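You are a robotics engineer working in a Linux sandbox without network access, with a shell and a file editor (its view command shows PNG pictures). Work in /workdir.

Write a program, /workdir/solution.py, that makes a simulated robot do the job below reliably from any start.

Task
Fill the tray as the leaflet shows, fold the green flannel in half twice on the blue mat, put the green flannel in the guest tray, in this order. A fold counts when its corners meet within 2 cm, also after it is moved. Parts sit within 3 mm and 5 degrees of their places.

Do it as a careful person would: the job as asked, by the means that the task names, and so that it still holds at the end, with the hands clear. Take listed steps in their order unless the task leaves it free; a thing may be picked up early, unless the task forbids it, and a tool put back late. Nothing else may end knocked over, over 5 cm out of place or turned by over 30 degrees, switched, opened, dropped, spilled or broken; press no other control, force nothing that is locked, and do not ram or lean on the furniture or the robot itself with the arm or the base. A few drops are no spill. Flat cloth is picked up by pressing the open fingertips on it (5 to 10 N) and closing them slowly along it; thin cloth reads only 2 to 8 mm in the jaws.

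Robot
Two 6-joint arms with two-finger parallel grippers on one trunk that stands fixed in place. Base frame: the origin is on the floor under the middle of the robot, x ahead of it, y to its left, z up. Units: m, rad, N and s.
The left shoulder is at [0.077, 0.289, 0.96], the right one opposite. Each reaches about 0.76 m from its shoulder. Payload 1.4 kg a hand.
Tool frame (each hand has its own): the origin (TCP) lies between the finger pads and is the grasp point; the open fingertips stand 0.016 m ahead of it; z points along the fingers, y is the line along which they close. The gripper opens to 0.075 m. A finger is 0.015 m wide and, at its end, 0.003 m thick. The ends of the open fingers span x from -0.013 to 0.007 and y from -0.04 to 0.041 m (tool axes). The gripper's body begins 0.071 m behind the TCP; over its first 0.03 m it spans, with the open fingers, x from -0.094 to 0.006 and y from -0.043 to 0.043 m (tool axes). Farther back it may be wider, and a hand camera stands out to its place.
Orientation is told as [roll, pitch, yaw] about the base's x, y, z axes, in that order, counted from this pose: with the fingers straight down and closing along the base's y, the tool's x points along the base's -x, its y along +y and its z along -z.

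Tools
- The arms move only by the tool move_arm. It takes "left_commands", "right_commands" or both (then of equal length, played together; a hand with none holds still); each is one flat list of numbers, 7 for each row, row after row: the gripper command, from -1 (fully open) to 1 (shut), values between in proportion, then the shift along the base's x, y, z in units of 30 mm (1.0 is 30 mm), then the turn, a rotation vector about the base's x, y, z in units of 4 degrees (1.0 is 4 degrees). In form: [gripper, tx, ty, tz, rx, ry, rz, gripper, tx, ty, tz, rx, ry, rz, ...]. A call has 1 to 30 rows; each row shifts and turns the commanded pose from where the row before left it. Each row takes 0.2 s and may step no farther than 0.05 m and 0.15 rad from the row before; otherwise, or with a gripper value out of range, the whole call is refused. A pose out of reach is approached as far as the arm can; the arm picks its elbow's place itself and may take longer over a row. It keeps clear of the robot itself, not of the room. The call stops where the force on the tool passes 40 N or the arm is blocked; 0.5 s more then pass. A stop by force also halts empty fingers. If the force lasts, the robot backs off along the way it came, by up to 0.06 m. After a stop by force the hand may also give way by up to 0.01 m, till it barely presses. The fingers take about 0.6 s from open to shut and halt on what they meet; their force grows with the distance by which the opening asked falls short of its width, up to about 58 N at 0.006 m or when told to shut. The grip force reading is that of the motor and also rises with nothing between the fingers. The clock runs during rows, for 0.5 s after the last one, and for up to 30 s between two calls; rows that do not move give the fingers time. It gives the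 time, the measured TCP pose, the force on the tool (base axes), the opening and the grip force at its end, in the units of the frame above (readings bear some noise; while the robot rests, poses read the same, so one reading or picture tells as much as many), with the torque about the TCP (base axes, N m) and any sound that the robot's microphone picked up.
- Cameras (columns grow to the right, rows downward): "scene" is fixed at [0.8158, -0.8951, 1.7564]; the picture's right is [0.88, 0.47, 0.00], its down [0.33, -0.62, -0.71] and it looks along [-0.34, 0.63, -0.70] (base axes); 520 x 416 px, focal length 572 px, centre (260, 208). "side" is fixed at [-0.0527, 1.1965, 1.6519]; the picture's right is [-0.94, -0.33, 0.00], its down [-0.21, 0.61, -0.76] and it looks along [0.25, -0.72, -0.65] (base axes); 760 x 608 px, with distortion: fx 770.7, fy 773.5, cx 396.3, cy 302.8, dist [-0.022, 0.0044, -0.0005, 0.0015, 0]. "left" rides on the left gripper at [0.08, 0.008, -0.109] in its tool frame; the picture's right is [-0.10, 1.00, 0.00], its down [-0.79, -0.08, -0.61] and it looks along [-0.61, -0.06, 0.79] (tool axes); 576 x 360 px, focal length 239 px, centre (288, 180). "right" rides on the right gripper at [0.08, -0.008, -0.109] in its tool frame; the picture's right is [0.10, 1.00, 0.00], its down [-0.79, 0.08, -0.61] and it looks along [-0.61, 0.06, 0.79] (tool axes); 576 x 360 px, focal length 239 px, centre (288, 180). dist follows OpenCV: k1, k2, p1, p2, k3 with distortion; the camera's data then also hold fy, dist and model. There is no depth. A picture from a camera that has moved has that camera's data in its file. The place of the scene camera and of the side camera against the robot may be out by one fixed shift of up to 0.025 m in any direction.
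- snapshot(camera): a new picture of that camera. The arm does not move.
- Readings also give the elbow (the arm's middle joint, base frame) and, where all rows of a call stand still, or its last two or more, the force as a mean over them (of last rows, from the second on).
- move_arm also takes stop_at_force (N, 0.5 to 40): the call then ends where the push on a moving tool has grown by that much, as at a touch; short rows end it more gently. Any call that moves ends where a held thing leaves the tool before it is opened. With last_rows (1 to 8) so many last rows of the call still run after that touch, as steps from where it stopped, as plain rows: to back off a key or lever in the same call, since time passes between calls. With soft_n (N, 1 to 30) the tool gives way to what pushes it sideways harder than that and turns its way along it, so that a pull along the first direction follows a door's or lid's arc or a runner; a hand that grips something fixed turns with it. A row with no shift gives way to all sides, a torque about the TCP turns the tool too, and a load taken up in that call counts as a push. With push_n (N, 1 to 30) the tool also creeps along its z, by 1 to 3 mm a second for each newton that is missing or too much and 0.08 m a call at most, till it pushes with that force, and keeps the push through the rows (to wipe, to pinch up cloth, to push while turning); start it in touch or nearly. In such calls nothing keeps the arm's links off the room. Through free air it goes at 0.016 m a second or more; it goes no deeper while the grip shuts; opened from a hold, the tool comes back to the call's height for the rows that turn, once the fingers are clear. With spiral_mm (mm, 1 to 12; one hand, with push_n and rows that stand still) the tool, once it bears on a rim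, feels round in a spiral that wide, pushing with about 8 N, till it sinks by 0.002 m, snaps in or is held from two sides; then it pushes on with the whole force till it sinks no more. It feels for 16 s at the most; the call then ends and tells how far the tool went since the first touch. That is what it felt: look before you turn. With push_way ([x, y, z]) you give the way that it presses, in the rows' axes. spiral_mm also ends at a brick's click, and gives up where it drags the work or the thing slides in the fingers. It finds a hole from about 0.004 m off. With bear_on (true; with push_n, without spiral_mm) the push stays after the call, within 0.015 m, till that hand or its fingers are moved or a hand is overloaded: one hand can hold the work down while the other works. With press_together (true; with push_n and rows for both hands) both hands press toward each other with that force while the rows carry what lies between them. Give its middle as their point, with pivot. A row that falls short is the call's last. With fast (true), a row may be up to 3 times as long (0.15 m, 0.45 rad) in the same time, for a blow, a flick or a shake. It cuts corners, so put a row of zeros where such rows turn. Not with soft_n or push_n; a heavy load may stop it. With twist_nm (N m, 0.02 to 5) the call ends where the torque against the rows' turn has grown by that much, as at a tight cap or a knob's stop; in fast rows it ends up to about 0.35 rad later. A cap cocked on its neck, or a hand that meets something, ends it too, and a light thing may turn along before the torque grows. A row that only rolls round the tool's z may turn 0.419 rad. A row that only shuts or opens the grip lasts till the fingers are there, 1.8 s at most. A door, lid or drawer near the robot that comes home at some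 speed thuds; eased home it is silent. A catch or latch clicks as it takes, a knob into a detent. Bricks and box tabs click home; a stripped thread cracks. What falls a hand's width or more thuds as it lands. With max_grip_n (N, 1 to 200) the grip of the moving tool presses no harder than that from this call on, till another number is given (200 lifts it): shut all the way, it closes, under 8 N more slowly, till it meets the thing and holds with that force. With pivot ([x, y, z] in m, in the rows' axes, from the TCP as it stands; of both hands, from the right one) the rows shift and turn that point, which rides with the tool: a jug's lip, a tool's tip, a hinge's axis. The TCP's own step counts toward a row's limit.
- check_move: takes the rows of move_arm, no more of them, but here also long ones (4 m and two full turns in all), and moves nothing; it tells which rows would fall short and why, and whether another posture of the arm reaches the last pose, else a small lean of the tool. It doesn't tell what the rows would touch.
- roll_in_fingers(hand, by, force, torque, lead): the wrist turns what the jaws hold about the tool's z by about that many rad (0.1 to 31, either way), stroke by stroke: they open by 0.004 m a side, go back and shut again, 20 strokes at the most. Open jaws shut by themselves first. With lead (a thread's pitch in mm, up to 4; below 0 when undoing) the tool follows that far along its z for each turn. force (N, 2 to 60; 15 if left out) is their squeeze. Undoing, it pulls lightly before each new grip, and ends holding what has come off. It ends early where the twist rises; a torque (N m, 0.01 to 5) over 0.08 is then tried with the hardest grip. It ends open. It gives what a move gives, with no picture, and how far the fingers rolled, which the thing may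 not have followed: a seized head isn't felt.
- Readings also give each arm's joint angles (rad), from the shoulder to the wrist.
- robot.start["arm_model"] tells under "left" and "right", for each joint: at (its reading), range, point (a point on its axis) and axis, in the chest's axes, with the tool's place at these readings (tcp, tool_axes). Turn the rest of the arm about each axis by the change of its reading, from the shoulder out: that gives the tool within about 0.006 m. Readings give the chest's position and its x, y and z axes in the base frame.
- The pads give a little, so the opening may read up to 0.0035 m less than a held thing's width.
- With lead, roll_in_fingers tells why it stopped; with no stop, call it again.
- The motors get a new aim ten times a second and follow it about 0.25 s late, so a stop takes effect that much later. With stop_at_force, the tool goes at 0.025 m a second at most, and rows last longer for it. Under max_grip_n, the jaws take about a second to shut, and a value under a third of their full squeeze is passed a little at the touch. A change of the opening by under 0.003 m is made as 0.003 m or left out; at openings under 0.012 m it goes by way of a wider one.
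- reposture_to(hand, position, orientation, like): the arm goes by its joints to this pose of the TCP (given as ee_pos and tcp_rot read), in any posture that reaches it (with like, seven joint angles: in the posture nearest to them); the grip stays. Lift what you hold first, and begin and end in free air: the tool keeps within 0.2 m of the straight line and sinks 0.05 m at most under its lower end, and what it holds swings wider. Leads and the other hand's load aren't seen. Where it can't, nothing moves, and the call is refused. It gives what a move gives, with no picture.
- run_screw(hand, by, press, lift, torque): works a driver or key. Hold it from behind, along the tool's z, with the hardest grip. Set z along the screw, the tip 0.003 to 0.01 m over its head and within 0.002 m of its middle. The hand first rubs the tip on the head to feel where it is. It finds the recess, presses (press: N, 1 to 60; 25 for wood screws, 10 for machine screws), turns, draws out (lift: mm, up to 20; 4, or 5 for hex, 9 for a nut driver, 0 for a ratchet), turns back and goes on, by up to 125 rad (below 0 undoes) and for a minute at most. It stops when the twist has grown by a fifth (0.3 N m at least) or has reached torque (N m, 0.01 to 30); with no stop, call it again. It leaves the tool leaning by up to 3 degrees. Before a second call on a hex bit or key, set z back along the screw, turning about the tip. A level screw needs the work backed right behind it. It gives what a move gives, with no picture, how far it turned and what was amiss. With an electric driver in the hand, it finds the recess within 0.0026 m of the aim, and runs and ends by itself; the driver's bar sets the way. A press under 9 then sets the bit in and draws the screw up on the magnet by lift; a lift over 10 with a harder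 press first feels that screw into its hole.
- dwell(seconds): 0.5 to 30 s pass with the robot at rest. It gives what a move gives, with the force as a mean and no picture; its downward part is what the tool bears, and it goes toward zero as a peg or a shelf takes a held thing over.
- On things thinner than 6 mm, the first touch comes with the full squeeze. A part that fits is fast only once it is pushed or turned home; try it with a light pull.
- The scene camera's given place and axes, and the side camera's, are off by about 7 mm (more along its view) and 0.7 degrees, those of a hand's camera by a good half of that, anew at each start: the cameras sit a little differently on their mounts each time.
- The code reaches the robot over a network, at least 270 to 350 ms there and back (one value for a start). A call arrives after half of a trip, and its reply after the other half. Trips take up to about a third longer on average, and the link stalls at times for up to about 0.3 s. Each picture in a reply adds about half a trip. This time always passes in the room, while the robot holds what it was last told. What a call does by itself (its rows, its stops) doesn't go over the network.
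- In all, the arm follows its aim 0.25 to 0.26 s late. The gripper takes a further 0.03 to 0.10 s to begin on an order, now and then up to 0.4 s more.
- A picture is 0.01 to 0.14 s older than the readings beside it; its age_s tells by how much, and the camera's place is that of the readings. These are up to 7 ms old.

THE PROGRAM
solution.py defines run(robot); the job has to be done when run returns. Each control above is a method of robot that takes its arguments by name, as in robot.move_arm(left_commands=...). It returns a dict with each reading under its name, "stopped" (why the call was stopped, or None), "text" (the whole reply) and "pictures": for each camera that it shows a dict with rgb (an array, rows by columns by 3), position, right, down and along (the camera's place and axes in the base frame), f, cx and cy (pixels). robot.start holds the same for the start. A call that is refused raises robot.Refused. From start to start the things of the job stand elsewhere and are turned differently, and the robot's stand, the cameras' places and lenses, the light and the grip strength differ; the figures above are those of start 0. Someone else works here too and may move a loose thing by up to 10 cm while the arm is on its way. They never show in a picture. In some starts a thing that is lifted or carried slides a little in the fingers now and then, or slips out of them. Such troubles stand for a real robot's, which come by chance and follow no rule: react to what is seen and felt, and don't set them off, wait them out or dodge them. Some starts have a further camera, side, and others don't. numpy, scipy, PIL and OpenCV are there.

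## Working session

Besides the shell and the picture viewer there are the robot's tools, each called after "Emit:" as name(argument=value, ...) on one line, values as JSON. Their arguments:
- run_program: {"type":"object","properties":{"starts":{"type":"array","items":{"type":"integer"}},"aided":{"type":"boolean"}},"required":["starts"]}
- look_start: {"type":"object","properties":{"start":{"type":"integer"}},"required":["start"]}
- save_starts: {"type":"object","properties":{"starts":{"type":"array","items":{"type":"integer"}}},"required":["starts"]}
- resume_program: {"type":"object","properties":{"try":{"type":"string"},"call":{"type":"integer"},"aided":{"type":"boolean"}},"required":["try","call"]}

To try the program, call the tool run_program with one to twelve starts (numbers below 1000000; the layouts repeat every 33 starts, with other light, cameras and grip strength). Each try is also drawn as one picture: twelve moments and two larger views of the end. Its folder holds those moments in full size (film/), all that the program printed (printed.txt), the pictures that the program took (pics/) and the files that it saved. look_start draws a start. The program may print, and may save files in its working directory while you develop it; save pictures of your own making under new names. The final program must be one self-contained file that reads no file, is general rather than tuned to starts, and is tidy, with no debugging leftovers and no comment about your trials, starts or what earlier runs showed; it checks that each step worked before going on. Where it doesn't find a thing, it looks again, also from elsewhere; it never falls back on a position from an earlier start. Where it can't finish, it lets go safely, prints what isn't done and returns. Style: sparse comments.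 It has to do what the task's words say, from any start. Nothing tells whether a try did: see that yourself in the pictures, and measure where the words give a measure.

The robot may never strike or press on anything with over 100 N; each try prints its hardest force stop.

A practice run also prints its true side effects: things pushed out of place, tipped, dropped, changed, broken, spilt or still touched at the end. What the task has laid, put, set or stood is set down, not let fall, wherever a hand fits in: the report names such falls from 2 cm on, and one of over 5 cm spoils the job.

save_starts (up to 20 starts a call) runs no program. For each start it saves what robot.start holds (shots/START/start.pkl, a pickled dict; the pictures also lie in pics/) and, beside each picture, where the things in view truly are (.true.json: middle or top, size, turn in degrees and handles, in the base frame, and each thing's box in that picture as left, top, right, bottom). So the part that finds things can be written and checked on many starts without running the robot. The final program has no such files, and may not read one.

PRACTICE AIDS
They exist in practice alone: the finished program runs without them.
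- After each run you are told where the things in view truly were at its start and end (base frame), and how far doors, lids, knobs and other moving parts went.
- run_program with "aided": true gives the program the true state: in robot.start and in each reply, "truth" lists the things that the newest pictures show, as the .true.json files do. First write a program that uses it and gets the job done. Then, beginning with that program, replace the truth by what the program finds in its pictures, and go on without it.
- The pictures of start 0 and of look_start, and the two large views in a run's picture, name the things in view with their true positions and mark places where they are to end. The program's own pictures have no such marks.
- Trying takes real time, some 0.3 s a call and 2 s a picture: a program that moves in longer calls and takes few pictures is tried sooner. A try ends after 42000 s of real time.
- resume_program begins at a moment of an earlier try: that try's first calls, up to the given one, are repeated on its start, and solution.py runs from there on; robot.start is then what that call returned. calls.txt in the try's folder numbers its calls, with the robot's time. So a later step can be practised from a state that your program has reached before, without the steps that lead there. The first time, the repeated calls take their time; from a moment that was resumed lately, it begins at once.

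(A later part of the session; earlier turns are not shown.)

```bash
cd /workdir && ls && wc -l src/*.py && cat mk.sh
```

```text
__pycache__
mk.sh
pics
runs
shots
solution.py
src
src_v1
start0
tools
v
   135 src/cam.py
   388 src/cloth.py
    64 src/dev.py
   242 src/kin.py
   149 src/outline.py
    38 src/p1.py
    32 src/p2.py
   290 src/parts.py
   370 src/rig.py
    30 src/setup.py
   279 src/world.py
    16 src/x1.py
    40 src/x2.py
   180 src/x3.py
    18 src/x3b.py
    42 src/x4.py
    25 src/x5.py
    21 src/x6.py
    24 src/x7.py
    45 src/x_base.py
    62 src/y0.py
    43 src/y1.py
    23 src/y2.py
    34 src/y3.py
    35 src/z0.py
    42 src/z1.py
    20 src/z2.py
    25 src/z3.py
    40 src/z4.py
    45 src/z5.py
  2797 total
#!/bin/bash
# usage: mk.sh part part ... (after the core)
cd /workdir; f=""; for n in kin cam world rig "$@"; do f="$f src/$n.py"; done; cat $f > solution.py; python3 -m py_compile solution.py && wc -l solution.py
```

```bash
cd /workdir && cat src/kin.py src/cam.py
```

```text
"""Fill the guest tray, then flatten the flannel, fold it twice and lay it in the tray."""
import contextlib
import copy
import functools
import itertools

import cv2
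import numpy as np
from scipy import ndimage
from scipy.spatial import ConvexHull
from scipy.spatial.transform import Rotation as Rot

TABLE = 0.74
UP = np.array([0.0, 0.0, 1.0])


class Trouble(Exception):
    pass


# ---------------------------------------------------------------- geometry

def rx(a):
    c, s = np.cos(a), np.sin(a)
    return np.array([[1, 0, 0], [0, c, -s], [0, s, c]])


def ry(a):
    c, s = np.cos(a), np.sin(a)
    return np.array([[c, 0, s], [0, 1, 0], [-s, 0, c]])


def rz(a):
    c, s = np.cos(a), np.sin(a)
    return np.array([[c, -s, 0], [s, c, 0], [0, 0, 1]])


def turn(vec):
    return cv2.Rodrigues(np.array(vec, float))[0]


def turn_vec(R):
    return Rot.from_matrix(R).as_rotvec()


def wrap(a, period=2 * np.pi):
    return (a + period / 2) % period - period / 2


def norm(v):
    return np.linalg.norm(v, axis=-1)


def unit(v):
    return v / (norm(v)[..., None] + 1e-12)


def cross(a, b):
    return a[..., [1, 2, 0]] * b[..., [2, 0, 1]] - a[..., [2, 0, 1]] * b[..., [1, 2, 0]]


def bearing(v):
    return np.arctan2(v[1], v[0])


def at(xy, z):
    return np.array([xy[0], xy[1], z])


def compose(a, b):
    return a[0] + a[1] @ b[0], a[1] @ b[1]


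def invert(a):
    return -a[1].T @ a[0], a[1].T


def carry(pose, points):
    return np.asarray(points) @ pose[1].T + pose[0]


def nudged(pose, twist):
    return pose[0] + twist[:3], turn(twist[3:6]) @ pose[1]


def shifted(pose, shift):
    return pose[0] + shift, pose[1]


def gap(a, b):
    return np.r_[a[0] - b[0], turn_vec(a[1] @ b[1].T)]


def between(a, b, share):
    return nudged(a, gap(b, a) * share)


def flat_pose(xy_yaw, z=TABLE):
    return at(xy_yaw, z), rz(xy_yaw[2])


# ---------------------------------------------------------------- arms

DOWN = np.diag([-1.0, 1.0, -1.0])
SIDE = {'left': 1.0, 'right': -1.0}
Q_LOW = np.array([-2.583, -1.536, 0.035, -1.536, 0.035, -2.059])
Q_HIGH = np.array([3.019, 2.059, 3.054, 1.536, 3.107, 2.059])
UPPER, FORE, FORE_BEND, WRIST = 0.264, np.hypot(0.245, 0.06), np.arctan2(0.06, 0.245), 0.074
TCP_FROM_WRIST = np.array([0.044, 0.0, 0.1663])
LINK_MASS = np.array([1.5, 1.0, 0.47, 0.4, 0.6])
JOINT_STIFFNESS = np.array([130.0, 78.0, 135.0, 24.0, 50.0, 20.0])
JAW = 0.075
TIP = 0.016


def tool_rot(heading, lean, spin=0.0):
    """Fingers down, leaning forward along the heading, then spun about their own line."""
    return rz(heading) @ ry(-lean) @ rz(spin) @ DOWN


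def tip_of(pose):
    return pose[0] + TIP * pose[1][:, 2]


def tip_pose(tip, R):
    return np.asarray(tip, float) - TIP * R[:, 2], R


def arm_base(hand):
    return np.array([0.06, 0.3 * SIDE[hand], 0.96])


def chain(hand, q):
    s = -SIDE[hand]
    R1 = rz(s * q[0])
    shoulder = arm_base(hand) + 0.02 * R1[:, 0]
    elbow = shoulder + UPPER * (R1 @ ry(q[1]))[:, 2]
    wrist = elbow + FORE * (R1 @ ry(q[1] + q[2] - FORE_BEND))[:, 2]
    R4 = R1 @ ry(q[1] + q[2] + q[3] - np.pi)
    centre = wrist - WRIST * R4[:, 2]
    R5 = R4 @ rx(-s * (q[4] - np.pi / 2))
    R = R5 @ rz(-s * q[5]) @ DOWN
    points = np.array([arm_base(hand), shoulder, elbow, wrist, centre, centre])
    axes = np.array([s * UP, R1[:, 1], R1[:, 1], R1[:, 1], -s * R4[:, 0], -s * R5[:, 2]])
    return (centre + R @ TCP_FROM_WRIST, R), points, axes


def fk(hand, q):
    return chain(hand, q)[0]


def ik(hand, pose):
    p, R = pose
    s = -SIDE[hand]
    c = p - R @ TCP_FROM_WRIST - arm_base(hand)
    yaw = bearing(c)
    M = rz(-yaw) @ R @ DOWN
    side = -np.arcsin(min(1.0, max(-1.0, M[1, 2])))
    pitch = np.arctan2(M[0, 2], M[2, 2])
    spin = np.arctan2(M[1, 0], M[1, 1])
    r = np.hypot(c[0], c[1]) - 0.02 + WRIST * np.sin(pitch)
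    z = c[2] + WRIST * np.cos(pitch)
    bend = (r * r + z * z - UPPER ** 2 - FORE ** 2) / (2 * UPPER * FORE)
    if abs(bend) > 1:
        return None
    bend = np.arccos(bend)
    lift = np.arctan2(r, z) - np.arctan2(FORE * np.sin(bend), UPPER + FORE * np.cos(bend))
    elbow = bend + FORE_BEND
    return np.array([s * yaw, lift, elbow, wrap(pitch + np.pi - lift - elbow), np.pi / 2 - s * side, -s * spin])


def slack(q):
    """How far the joints are from their ends and from the stretched elbow."""
    if q is None:
        return -1.0
    return min((q - Q_LOW).min(), (Q_HIGH - q).min(), (q[2] - FORE_BEND - 0.2) / 2)


def gravity_torques(tool, points, axes):
    R = tool[1]
    centres = np.vstack([(points[1:4] + points[2:5]) / 2, points[4] + 0.02 * R[:, 2], points[4] + R @ [0.01, 0, 0.08]])
    arms = centres[None] - points[:, None]
    torques = 9.8 * LINK_MASS * (arms[..., 0] * axes[:, None, 1] - arms[..., 1] * axes[:, None, 0])
    return np.triu(torques, -1).sum(1)


# An arm's errors: joint zeros, sag per N m, play, then the twists of its foot and of its tool.
FLAW_MEAN = np.r_[np.radians([0, 0, 0, 0, 0, 0, 0, 0.04, 0.04, 0.38, 1.2, 0, -0.11, 0, 0, 0, -0.06, 0]),
                  0.008, 0, 0, np.radians([0, -1.0, 0]), np.zeros(6)]
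FLAW_SPREAD = np.r_[np.radians([0.7, 0.5, 0.5, 2.5, 2.5, 2.5, 0.01, 0.04, 0.06, 0.15, 0.5, 0.01, 0.06, 0.04, 0.05, 0.05, 0.05, 0.06]),
                    0.012, 0.008, 0.004, np.radians([0.4, 0.7, 0.7]), np.full(3, 0.0012), np.radians([0.3, 0.3, 0.3])]
MOST_STRAIN = 0.165


def jacobian(tool, points, axes):
    return np.hstack([cross(axes, tool[0] - points), axes]).T


def strain(hand, flaws, q):
    """The joint turns that stand for the foot's twist, and their derivative by it."""
    tool, points, axes = chain(hand, q)
    foot = np.eye(6)
    foot[:3, 3:] = cross(np.eye(3), tool[0] - points[0]).T
    by_foot = np.linalg.solve(jacobian(tool, points, axes), foot)
    turns = by_foot @ flaws[18:24]
    k = np.abs(turns).argmax()
    if abs(turns[k]) <= MOST_STRAIN:
        return turns, by_foot
    share = MOST_STRAIN / abs(turns[k])
    return share * turns, share * (by_foot - np.outer(turns, by_foot[k]) / turns[k])


def flawed(hand, flaws, read, q, sense):
    """The tool's true pose for a read one, and its derivative by the flaws."""
    links = chain(hand, q)
    load = gravity_torques(*links)
    slipped = q + flaws[:6] + flaws[6:12] * load + flaws[12:18] * sense
    turns, by_foot = strain(hand, flaws, slipped)
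    true = chain(hand, slipped + turns)
    p, R = compose(compose(true[0], compose(invert(links[0]), read)), (flaws[24:27], turn(flaws[27:30])))
    joints = jacobian(*links)
    return (p, R), np.hstack([joints, joints * load, joints * sense, jacobian(*true) @ by_foot, np.kron(np.eye(2), R)])


def joints_for(hand, flaws, pose):
    """The joint readings that put the tool truly there, or None."""
    q = true = ik(hand, compose(pose, invert((flaws[24:27], turn(flaws[27:30])))))
    if q is None:
        return None
    for _ in range(3):
        q = true - strain(hand, flaws, q)[0]
    return q - flaws[:6] - flaws[6:12] * gravity_torques(*chain(hand, q))


# A finger's slices in the tool's frame: z, x of its far edge, thickness.
FINGER = np.array([[0.016, -0.007, 0.0035], [-0.011, -0.030, 0.008], [-0.025, -0.044, 0.014],
                   [-0.040, -0.066, 0.020], [-0.048, -0.095, 0.023], [-0.071, -0.095, 0.025]])
FINGER_NEAR = 0.006


def finger_corners(opening, side):
    return np.array([[[x, side * (opening / 2 + y), z] for x in (far, FINGER_NEAR) for y in (0, thick)] for z, far, thick in FINGER])


# ---------------------------------------------------------------- pictures

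def sample(image, uv):
    flat = np.clip(uv, -9e3, 9e3).astype(np.float32).reshape(-1, 2)
    grid = np.resize(flat, (len(flat) // 1024 + 1, 1024, 2))
    out = cv2.remap(image, grid, None, cv2.INTER_LINEAR, borderMode=cv2.BORDER_REPLICATE)
    return out.reshape(-1, *image.shape[2:])[:len(flat)].reshape(uv.shape[:-1] + image.shape[2:])


def slopes(image, blur):
    soft = cv2.GaussianBlur(image, (0, 0), blur)
    return np.dstack([cv2.Sobel(soft, -1, 1, 0), cv2.Sobel(soft, -1, 0, 1)]) / 8


def across(image, uv, normals, reach):
    """Profiles of an image across edge points, in quarter pixels, and their offsets."""
    offsets = np.arange(-reach - 1.5, reach + 1.51, 0.25)
    along = normals[:, ::-1] * [1, -1]
    line = uv[:, None] + offsets[:, None] * normals[:, None]
    return sum(sample(image, line + k * along[:, None]) for k in (-1, 0, 1)) / 3, offsets


def rises(profiles):
    return 4 * ndimage.gaussian_filter1d(profiles, 2.5, axis=1, order=1)


def peaks(strength, offsets):
    """Where along each profile the strength peaks, and how high; 0 if it does so at an end."""
    strength, offsets = strength[:, 5:-5], offsets[5:-5]
    best = strength.argmax(1)
    i = np.clip(best, 1, len(offsets) - 2)
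    a, b, c = (strength[np.arange(len(i)), i + k] for k in (-1, 0, 1))
    return offsets[i] + 0.125 * np.clip((a - c) / np.minimum(a - 2 * b + c, -1e-9), -1, 1), b * (best == i)


class View:
    def __init__(self, picture):
        self.rgb = np.ascontiguousarray(picture['rgb'], np.uint8)
        self.focal = np.array([picture['f'], picture.get('fy', picture['f'])], float)
        self.centre = np.array([picture['cx'], picture['cy']], float) - 0.5
        if np.any(picture.get('dist', 0)):
            K = np.vstack([np.c_[np.diag(self.focal), self.centre], UP])
            self.rgb = cv2.undistort(self.rgb, K, np.array(picture['dist'], float))
        axes = np.array([picture['right'], picture['down'], picture['along']]).T
        self.given = self.pose = np.array(picture['position'], float), Rot.from_matrix(axes).as_matrix()
        self.colour = self.rgb.astype(np.float32) + 4
        self.light = self.colour[..., 0] + self.colour[..., 1]
        self.blue = (self.colour[..., 2] - self.colour[..., 0]) / (1.5 * np.percentile(self.colour[::4, ::4], 75))
        self.free = np.ones(self.rgb.shape[:2], np.uint8)
        self.hues = self.grain = None

    def lens(self):
        """A copy without the pixels."""
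        bare = copy.copy(self)
        bare.rgb = bare.colour = bare.light = bare.blue = bare.free = bare.hues = bare.grain = None
        return bare

    def local(self, points, pose=None):
        p, R = pose or self.pose
        return (np.asarray(points) - p) @ R

    def project(self, points, pose=None):
        c = self.local(points, pose)
        return c[..., :2] / np.maximum(c[..., 2:], 1e-3) * self.focal + self.centre

    def rays(self, uv):
        xy = (np.asarray(uv, float) - self.centre) / self.focal
        return np.concatenate([xy, np.ones_like(xy[..., :1])], -1) @ self.pose[1].T

    def on_plane(self, uv, z):
        d = self.rays(uv)
        return self.pose[0] + d * ((z - self.pose[0][2]) / np.minimum(d[..., 2:], -1e-6))

    def sees(self, uv, border=3):
        h, w = self.free.shape
        u, v = np.moveaxis(np.round(np.clip(uv, -9e3, 9e3)).astype(int), -1, 0)
        inside = (u >= border) & (u < w - border) & (v >= border) & (v < h - border)
        return inside & (self.free[np.clip(v, 0, h - 1), np.clip(u, 0, w - 1)] > 0)

    def normals(self, points, tangents, pose=None):
        t = unit(self.project(points + 1e-4 * tangents, pose) - self.project(points, pose))
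        return t[:, ::-1] * [-1, 1]

    def pull(self, points, normals, pose=None):
        """How far points move along their picture normals per metre that they move in the room."""
        c = self.local(points, pose)
        n = normals * self.focal / c[:, 2:]
        return np.c_[n, -(n * c[:, :2]).sum(1) / c[:, 2]] @ (pose or self.pose)[1].T

    def hull(self, points, pose=None, grow=0):
        mask = np.zeros_like(self.free)
        corners = cv2.convexHull(np.round(np.clip(self.project(points, pose), -3e3, 3e3) * 8).astype(np.int32))
        cv2.fillConvexPoly(mask, corners, 1, shift=3)
        if grow:
            cv2.polylines(mask, [corners], True, 1, 2 * grow, shift=3)
        return mask > 0

    def mask_gripper(self, mount, opening):
        for side in (-1, 1):
            slices = finger_corners(opening, side)
            for pair in zip(slices, slices[1:]):
                self.free[self.hull(np.vstack(pair), mount, 2)] = 0
        body = list(itertools.product((-0.095, 0.008), (-0.046, 0.046), (-0.058, -0.1)))
        self.free[self.hull(body, mount, 2)] = 0


# Edges of the open fingers as their camera sees them, in mm in the tool's frame.
FINGER_EDGES = np.array([
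    [5.1, -39.8, 15.8, 5.1, -44.5, -10.8], [5.3, -44.2, -10.9, 5.6, -59.4, -47.8], [-6.5, -37.2, 15.4, 2.3, -37.5, 16.2],
    [-44.7, -38.8, -27.8, -4.9, -36.7, 16.7], [5.5, 38.6, 15.9, -3.7, 38.1, 14.7], [-5.2, 37.6, 15.8, -52.6, 40.5, -37.2],
    [5.1, 45.7, -11.1, 5.0, 41.0, 15.7], [5.5, 62.8, -53.2, 5.3, 45.4, -11.2], [5.2, -38.4, 15.1, 7.1, -40.3, 14.1],
    [5.8, 41.1, 15.3, 4.3, 38.4, 15.7], [11.9, -56.3, -55.6, 3.6, -61.8, -67.6], [7.7, 61.3, -60.0, 7.5, 61.1, -53.9]]) / 1000


def fit_mount(views, mount):
    """The camera's true pose in the tool's frame, from the outline of the open fingers."""
    view, image = views[0], np.mean([v.light for v in views], 0)
    spans = [(e[:3], e[3:], np.linspace(0.15, 0.85, max(3, int(norm(e[3:] - e[:3]) / 0.003)))) for e in FINGER_EDGES]
    points = np.vstack([a + shares[:, None] * (b - a) for a, b, shares in spans])
    normals = view.normals(points, np.vstack([np.tile(unit(b - a), (len(shares), 1)) for a, b, shares in spans]), mount)
    shifts = np.array(list(itertools.product(np.arange(-0.011, 0.0111, 0.001), repeat=3)))
    slope = sample(slopes(np.sqrt(image), 2), view.project(points[::2] - shifts[:, None], mount))
    twist = np.r_[shifts[np.clip((slope * normals[::2]).sum(-1), -0.15, 0.35).sum(1).argmax()], 0, 0, 0]
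    prior = np.diag(0.2 / np.repeat([0.004, 0.004], 3) ** 2)
    for reach in (4, 4, 3, 3, 2, 2, 2):
        pose = nudged(mount, twist)
        profiles, offsets = across(image, view.project(points, pose), normals, reach)
        miss, strength = peaks(rises(profiles), offsets)
        weight = (strength > 10) / (1 + (miss / (0.2 * reach)) ** 2)
        pull = view.pull(points, normals, pose)
        J = -np.c_[pull, cross(points - pose[0], pull)]
        twist = twist + np.linalg.solve(J.T * weight @ J + prior, J.T @ (weight * miss) - prior @ twist)
    return nudged(mount, twist)
```

```bash
cd /workdir && cat src/world.py
```

```text
# ---------------------------------------------------------------- tray and mat

TRAY_HALF, TRAY_HIGH = np.array([0.165, 0.108]), 0.028
BAY, BAY_HALF, BAY_FLOOR = np.array([-0.057, 0.0]), 0.1, 0.008
HOLES = [((0.139, 0.078), 0.016), ((0.139, 0.026), 0.016), ((0.139, -0.026), 0.016), ((0.139, -0.078), 0.013)]
POT_SEAT, DISH_SEAT = (0.081, -0.056), (0.081, 0.048)
POT_FLOOR, DISH_FLOOR, HOLE_FLOOR = 0.015, 0.021, 0.008
MAT_HALF = np.array([0.21, 0.28])
MAT_HUES = np.array([0.158, -0.174])
RIM, FOOT, HOLE, HEM = range(4)


def circle(centre, radius, count):
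    a = np.arange(count) * 2 * np.pi / count
    normals = np.c_[np.cos(a), np.sin(a)]
    return np.array(centre) + radius * normals, normals


def oblong(centre, half, step, cut=0.004):
    points, normals = [], []
    for n in np.array([(1.0, 0.0), (-1.0, 0.0), (0.0, 1.0), (0.0, -1.0)]):
        along = np.abs(n[::-1])
        length = along @ half - cut
        for t in np.linspace(-length, length, int(2 * length / step)):
            points.append(centre + n * half + t * along)
            normals.append(n)
    return np.array(points), np.array(normals)


def table_edges():
    """Rows of: point, the way its wall faces, kind, and the hole or seat that it belongs to."""
    rows = []

    def add(outline, facing, z, kind, seat=-1):
        points, normals = outline
        rows.append(np.c_[points, np.full(len(points), z), facing * normals, np.tile([0, kind, seat], (len(points), 1))])

    for k, (centre, radius) in enumerate(HOLES):
        add(circle(centre, radius - 0.00015, 24), -1, TRAY_HIGH, HOLE, k)
    for seat, outline, facing, floor in ((4, circle(POT_SEAT, 0.0249, 36), -1, POT_FLOOR),
                                         (5, oblong(DISH_SEAT, np.array([0.028, 0.04]), 0.004), -1, DISH_FLOOR),
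                                         (-1, oblong(BAY, np.full(2, BAY_HALF), 0.006, 0.008), -1, BAY_FLOOR),
                                         (-1, oblong((0, 0), TRAY_HALF, 0.007), 1, 0.0)):
        add(outline, facing, TRAY_HIGH, RIM, seat)
        add(outline, facing, floor, FOOT, seat)
    add(oblong((0, 0), MAT_HALF + 0.0001, 0.011), 1, 0.0003, HEM)
    return np.vstack(rows)


EDGES = table_edges()
EDGE_KIND, EDGE_SEAT = EDGES[:, 6].astype(int), EDGES[:, 7].astype(int)
ON_MAT = EDGE_KIND == HEM


def placed_edges(tray, mat, chosen=slice(None)):
    rows, on_mat = EDGES[chosen], ON_MAT[chosen, None]
    points = np.where(on_mat, carry(flat_pose(mat), rows[:, :3]), carry(flat_pose(tray), rows[:, :3]))
    return points, np.where(on_mat, rows[:, 3:6] @ rz(mat[2]).T, rows[:, 3:6] @ rz(tray[2]).T)


def scan_table(view, on_mat, centre, span):
    """Search a picture for the mat or the tray; gives x, y, yaw and how well it matched."""
    step, pad = 0.003, 130
    count = (np.array(span) / step).astype(int)
    xs, ys = (c + step * np.arange(-n - pad, n + pad + 1) for c, n in zip(centre, count))
    z = TABLE + (0 if on_mat else TRAY_HIGH)
    uv = view.project(np.stack(np.broadcast_arrays(xs[:, None], ys[None], z), -1))
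    plan = sample(view.blue if on_mat else np.log(view.light), uv)
    slope = slopes(plan, 1.6 if on_mat else 1.0)[..., ::-1] * view.sees(uv, 6)[..., None]
    slope /= np.maximum(norm(slope), 0.035 if on_mat else 0.08)[..., None]
    rows = EDGES[ON_MAT if on_mat else (EDGE_KIND == RIM) | (EDGE_KIND == HOLE)][::2]
    best = (-np.inf, None)
    for yaw in np.radians(np.arange(-20, 20.1, 2.5)):
        points, facing = rows[:, :3] @ rz(yaw).T, rows[:, 3:6] @ rz(yaw).T
        shown = (facing @ unit(view.pose[0] - at(centre, z)) > 0.15) | (rows[:, 6] >= HOLE)
        score = 0
        for (i, j), n in zip(np.round(points[shown, :2] / step).astype(int) + pad, facing[shown, :2].astype(np.float32)):
            window = slope[i:i + 2 * count[0] + 1, j:j + 2 * count[1] + 1]
            score = score - window[..., 0] * n[0] - window[..., 1] * n[1]
        i, j = np.unravel_index(score.argmax(), score.shape)
        best = max(best, (score[i, j] / shown.sum(), (xs[i + pad], ys[j + pad], yaw)))
    return np.array(best[1]), best[0]


def is_wood(rgb):
    r, g, b = np.moveaxis(rgb, -1, 0)
    return (r > 1.25 * b) & (g > 0.52 * r) & (g < 0.97 * r) & (g > 1.08 * b)


def expected_edges(view, pose, tray, mat, hidden):
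    points, facing = placed_edges(tray, mat)
    uv = view.project(points, pose)
    shown = ((facing * unit(pose[0] - points)).sum(1) > 0.15) | (EDGE_KIND >= HOLE)
    chosen = np.flatnonzero(shown & view.sees(uv, 4) & (view.local(points, pose)[:, 2] > 0.03) & ~hidden)
    normals = view.normals(points[chosen], cross(UP, facing[chosen]), pose)
    outward = ((view.project(points + 1e-4 * facing, pose) - uv)[chosen] * normals).sum(1) > 0
    return chosen, uv[chosen], normals * np.where(outward == (EDGE_KIND[chosen] == FOOT), 1, -1)[:, None]


def find_edges(view, chosen, uv, normals, reach):
    hem = ON_MAT[chosen]
    light, offsets = across(view.light, uv, normals, reach)
    blue = across(view.blue, uv, normals, reach)[0]
    miss, strength = peaks(rises(np.where(hem[:, None], 1.5 * blue, light / light.mean(1, keepdims=True))), offsets)
    uv = uv + normals * miss[:, None]
    good = (strength > 0.08) & is_wood(sample(view.colour, uv + normals * np.where(hem, -2.5, 2.0)[:, None]))
    return chosen[good], uv[good], normals[good]


def edge_misfit(view, pose, tray, mat, found):
    """Misses in pixels, and their derivatives by the camera's twist, the tray's and the mat's place."""
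    chosen, uv, normals = found
    points = placed_edges(tray, mat, chosen)[0]
    pull = view.pull(points, normals, pose)
    places = [np.c_[pull[:, :2], cross(points - at(place, 0), pull)[:, 2]] * (ON_MAT[chosen, None] == is_mat)
              for place, is_mat in ((tray, False), (mat, True))]
    return ((uv - view.project(points, pose)) * normals).sum(1), np.c_[-pull, -cross(points - pose[0], pull), *places]


def edge_weights(miss, scale):
    return 1 / (2.5 * scale) ** 2 / (1 + (miss / scale) ** 2) ** 2


def match_edges(view, pose, tray, mat, spread, hidden):
    """The likeliest twist of the camera and shifts of tray and mat, and the edges that bear it out."""
    chosen, uv, normals = expected_edges(view, pose, tray, mat, hidden)
    if len(chosen) < 25:
        return None
    info = np.linalg.inv(spread)
    J = edge_misfit(view, pose, tray, mat, (chosen, uv, normals))[1]
    doubt = np.sqrt(np.percentile((J @ spread * J).sum(1), 80))
    guesses, reaches = [np.zeros(12)], (4, 3, 2, 2)
    if doubt > 2:
        reaches = (9, 7, 5, 4, 3, 2, 2)
        guesses += likely_guesses(view, pose, tray, mat, spread, chosen, normals, min(doubt / 3, 5))
    best = None
    for x in guesses:
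        for reach in reaches:
            seen = expected_edges(view, nudged(pose, x), tray + x[6:9], mat + x[9:], hidden)
            if len(seen[0]) < 15:
                break
            found = find_edges(view, *seen, reach)
            for scale in (reach / 2, reach / 3, reach / 4):
                miss, J = edge_misfit(view, nudged(pose, x), tray + x[6:9], mat + x[9:], found)
                weight = edge_weights(miss, scale)
                x = x + np.linalg.solve(J.T * weight @ J + info, J.T @ (weight * miss) - info @ x)
        else:
            close = np.abs(miss) < 0.6
            merit = close.sum() - 0.2 * len(seen[0]) - x @ info @ x
            if best is None or merit > best[0]:
                best = merit, x, tuple(a[np.abs(miss) < 1.2] for a in found), seen[0], found[0][close]
    return best and best[1:]


def likely_guesses(view, pose, tray, mat, spread, chosen, normals, blur):
    keep = EDGE_KIND[chosen] != FOOT
    chosen, normals = chosen[keep][::2], normals[keep][::2]
    points = placed_edges(tray, mat, chosen)[0]
    slope = np.dstack([slopes(np.log(view.light), blur), slopes(1.5 * view.blue, blur)]) * view.free[..., None]
    rng = np.random.default_rng(0)
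    xs = rng.multivariate_normal(np.zeros(12), 1.3 * spread, 4000)
    for narrowing in (0.3, 0.15, None):
        moves = np.where(ON_MAT[chosen, None], xs[:, None, 9:11], xs[:, None, 6:8])
        offsets = points + np.pad(moves, ((0, 0), (0, 0), (0, 1))) - (pose[0] + xs[:, None, :3])
        c = offsets @ (Rot.from_rotvec(xs[:, 3:6]).as_matrix() @ pose[1])
        uv = c[..., :2] / np.maximum(c[..., 2:], 1e-3) * view.focal + view.centre
        g = sample(slope, uv)
        g = (np.where(ON_MAT[chosen, None], g[..., 2:], g[..., :2]) * normals).sum(-1)
        order = np.argsort(-(np.clip(g * blur, -0.05, 0.12) * view.sees(uv)).sum(1))
        if narrowing:
            xs = np.repeat(xs[order[:60]], 40, 0) + narrowing * rng.multivariate_normal(np.zeros(12), spread, 2400)
    picked = []
    for k in order[:400]:
        if len(picked) < 5 and all(norm(uv[k] - uv[j]).mean() > 5 for j in picked):
            picked.append(k)
    return list(xs[picked])


def met_enough(match, count, share):
    return len(match[3]) > max(count, share * len(match[2]))


class World:
    """The arms' flaws and the places of mat and tray, fitted to all hand pictures so far."""

    JITTER = np.diag(np.repeat([0.0005, 0.0012], 3) ** 2)
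    ASTRAY = np.diag([0.006, 0.006, 0.006, 0.012, 0.012, 0.012, 0.004, 0.004, 0.02, 1e-5, 1e-5, 1e-5]) ** 2
    FLAWS = {'left': slice(0, 30), 'right': slice(30, 60)}

    def __init__(self, tray, mat):
        self.mean = np.r_[FLAW_MEAN, FLAW_MEAN, mat, tray]
        self.x = self.mean.copy()
        places = np.kron(np.ones((2, 2)), np.diag([0.02, 0.02, 0.015]) ** 2) + np.diag([0.005, 0.005, 0.015] * 2) ** 2
        self.prior = np.zeros((66, 66))
        self.prior[:60, :60], self.prior[60:, 60:] = np.diag(np.tile(FLAW_SPREAD, 2) ** -2), np.linalg.inv(places)
        self.spread = np.linalg.inv(self.prior)
        self.sightings = []
        self.filled = set()

    @property
    def mat(self):
        return self.x[60:63]

    @property
    def tray(self):
        return self.x[-3:]

    def flaws(self, hand):
        return self.x[self.FLAWS[hand]]

    def tray_may_move(self, by, to=None):
        n = len(self.x)
        start = self.tray if to is None else to
        self.mean = np.r_[self.mean, self.mean[-3:] + start - self.tray]
        self.x = np.r_[self.x, start]
        self.prior = np.pad(self.prior, (0, 3))
        self.prior[n - 3:, n - 3:] += np.kron([[1, -1], [-1, 1]], np.diag(np.array([by, by, 4 * by]) ** -2.0))
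        self.solve(1)

    def camera(self, view, tray_at):
        """A hand camera's pose as the fit has it, and the derivative of it, tray and mat by the state."""
        tool, by_flaws = flawed(view.hand, self.flaws(view.hand), *view.state)
        pose = compose(tool, view.mount)
        by_flaws[:3] += cross(by_flaws[3:].T, pose[0] - tool[0]).T
        D = np.zeros((12, len(self.x)))
        D[:6, self.FLAWS[view.hand]] = by_flaws
        D[6:9, tray_at:tray_at + 3] = D[9:, 60:63] = np.eye(3)
        return pose, D

    def hidden(self):
        return np.isin(EDGE_SEAT, list(self.filled))

    def sight(self, view):
        """Place a hand's view by the edges in it and learn from it; tells the share of the tray's edges that were met."""
        view.pose, D = self.camera(view, len(self.x) - 3)
        known = D @ self.spread @ D.T
        match = match_edges(view, view.pose, self.tray, self.mat, known + np.pad(self.JITTER, (0, 6)), self.hidden())
        if match is None:
            return None
        if met_enough(match, 25, 0.33):
            self.learn(view, match, known + np.pad(self.JITTER, (0, 6)))
        elif len(match[2]) > 100:
            wider = match_edges(view, view.pose, self.tray, self.mat, known + self.ASTRAY, self.hidden())
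            if wider and met_enough(wider, 60, 0.45):
                match = wider
                self.tray_may_move(0.004)
                self.learn(view, match, known + self.ASTRAY)
        on_tray, met = ((~ON_MAT[edges]).sum() for edges in match[2:])
        return met / on_tray if on_tray > 60 else None

    def learn(self, view, match, spread):
        tray_at, x = len(self.x) - 3, match[0]
        self.x = self.x + self.spread @ self.camera(view, tray_at)[1].T @ np.linalg.solve(spread, x)
        own = gap(nudged(view.pose, x), self.camera(view, tray_at)[0])
        self.sightings.append([view.lens(), match[1], tray_at, own])
        self.solve(4 if len(self.sightings) < 15 else 2)
        view.pose = nudged(self.camera(view, tray_at)[0], self.sightings[-1][3])

    def solve(self, rounds):
        steady = np.linalg.inv(self.JITTER)
        for _ in range(rounds):
            H, g, backs = self.prior.copy(), self.prior @ (self.mean - self.x), []
            for view, found, tray_at, own in self.sightings:
                pose, D = self.camera(view, tray_at)
                miss, J = edge_misfit(view, nudged(pose, own), self.x[tray_at:tray_at + 3], self.mat, found)
                weight = edge_weights(miss, 0.5)
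                A, b = J.T * weight @ J, J.T @ (weight * miss)
                K = np.linalg.inv(A[:6, :6] + steady)
                alone = K @ (b[:6] - steady @ own)
                H += D.T @ (A - A[:, :6] @ K @ A[:6]) @ D
                g += D.T @ (b - A[:, :6] @ alone)
                backs.append((alone, K @ A[:6] @ D))
            self.spread = np.linalg.inv(H)
            step = self.spread @ g
            self.x = self.x + step
            for sighting, (alone, follow) in zip(self.sightings, backs):
                sighting[3] = sighting[3] + alone - follow @ step
```

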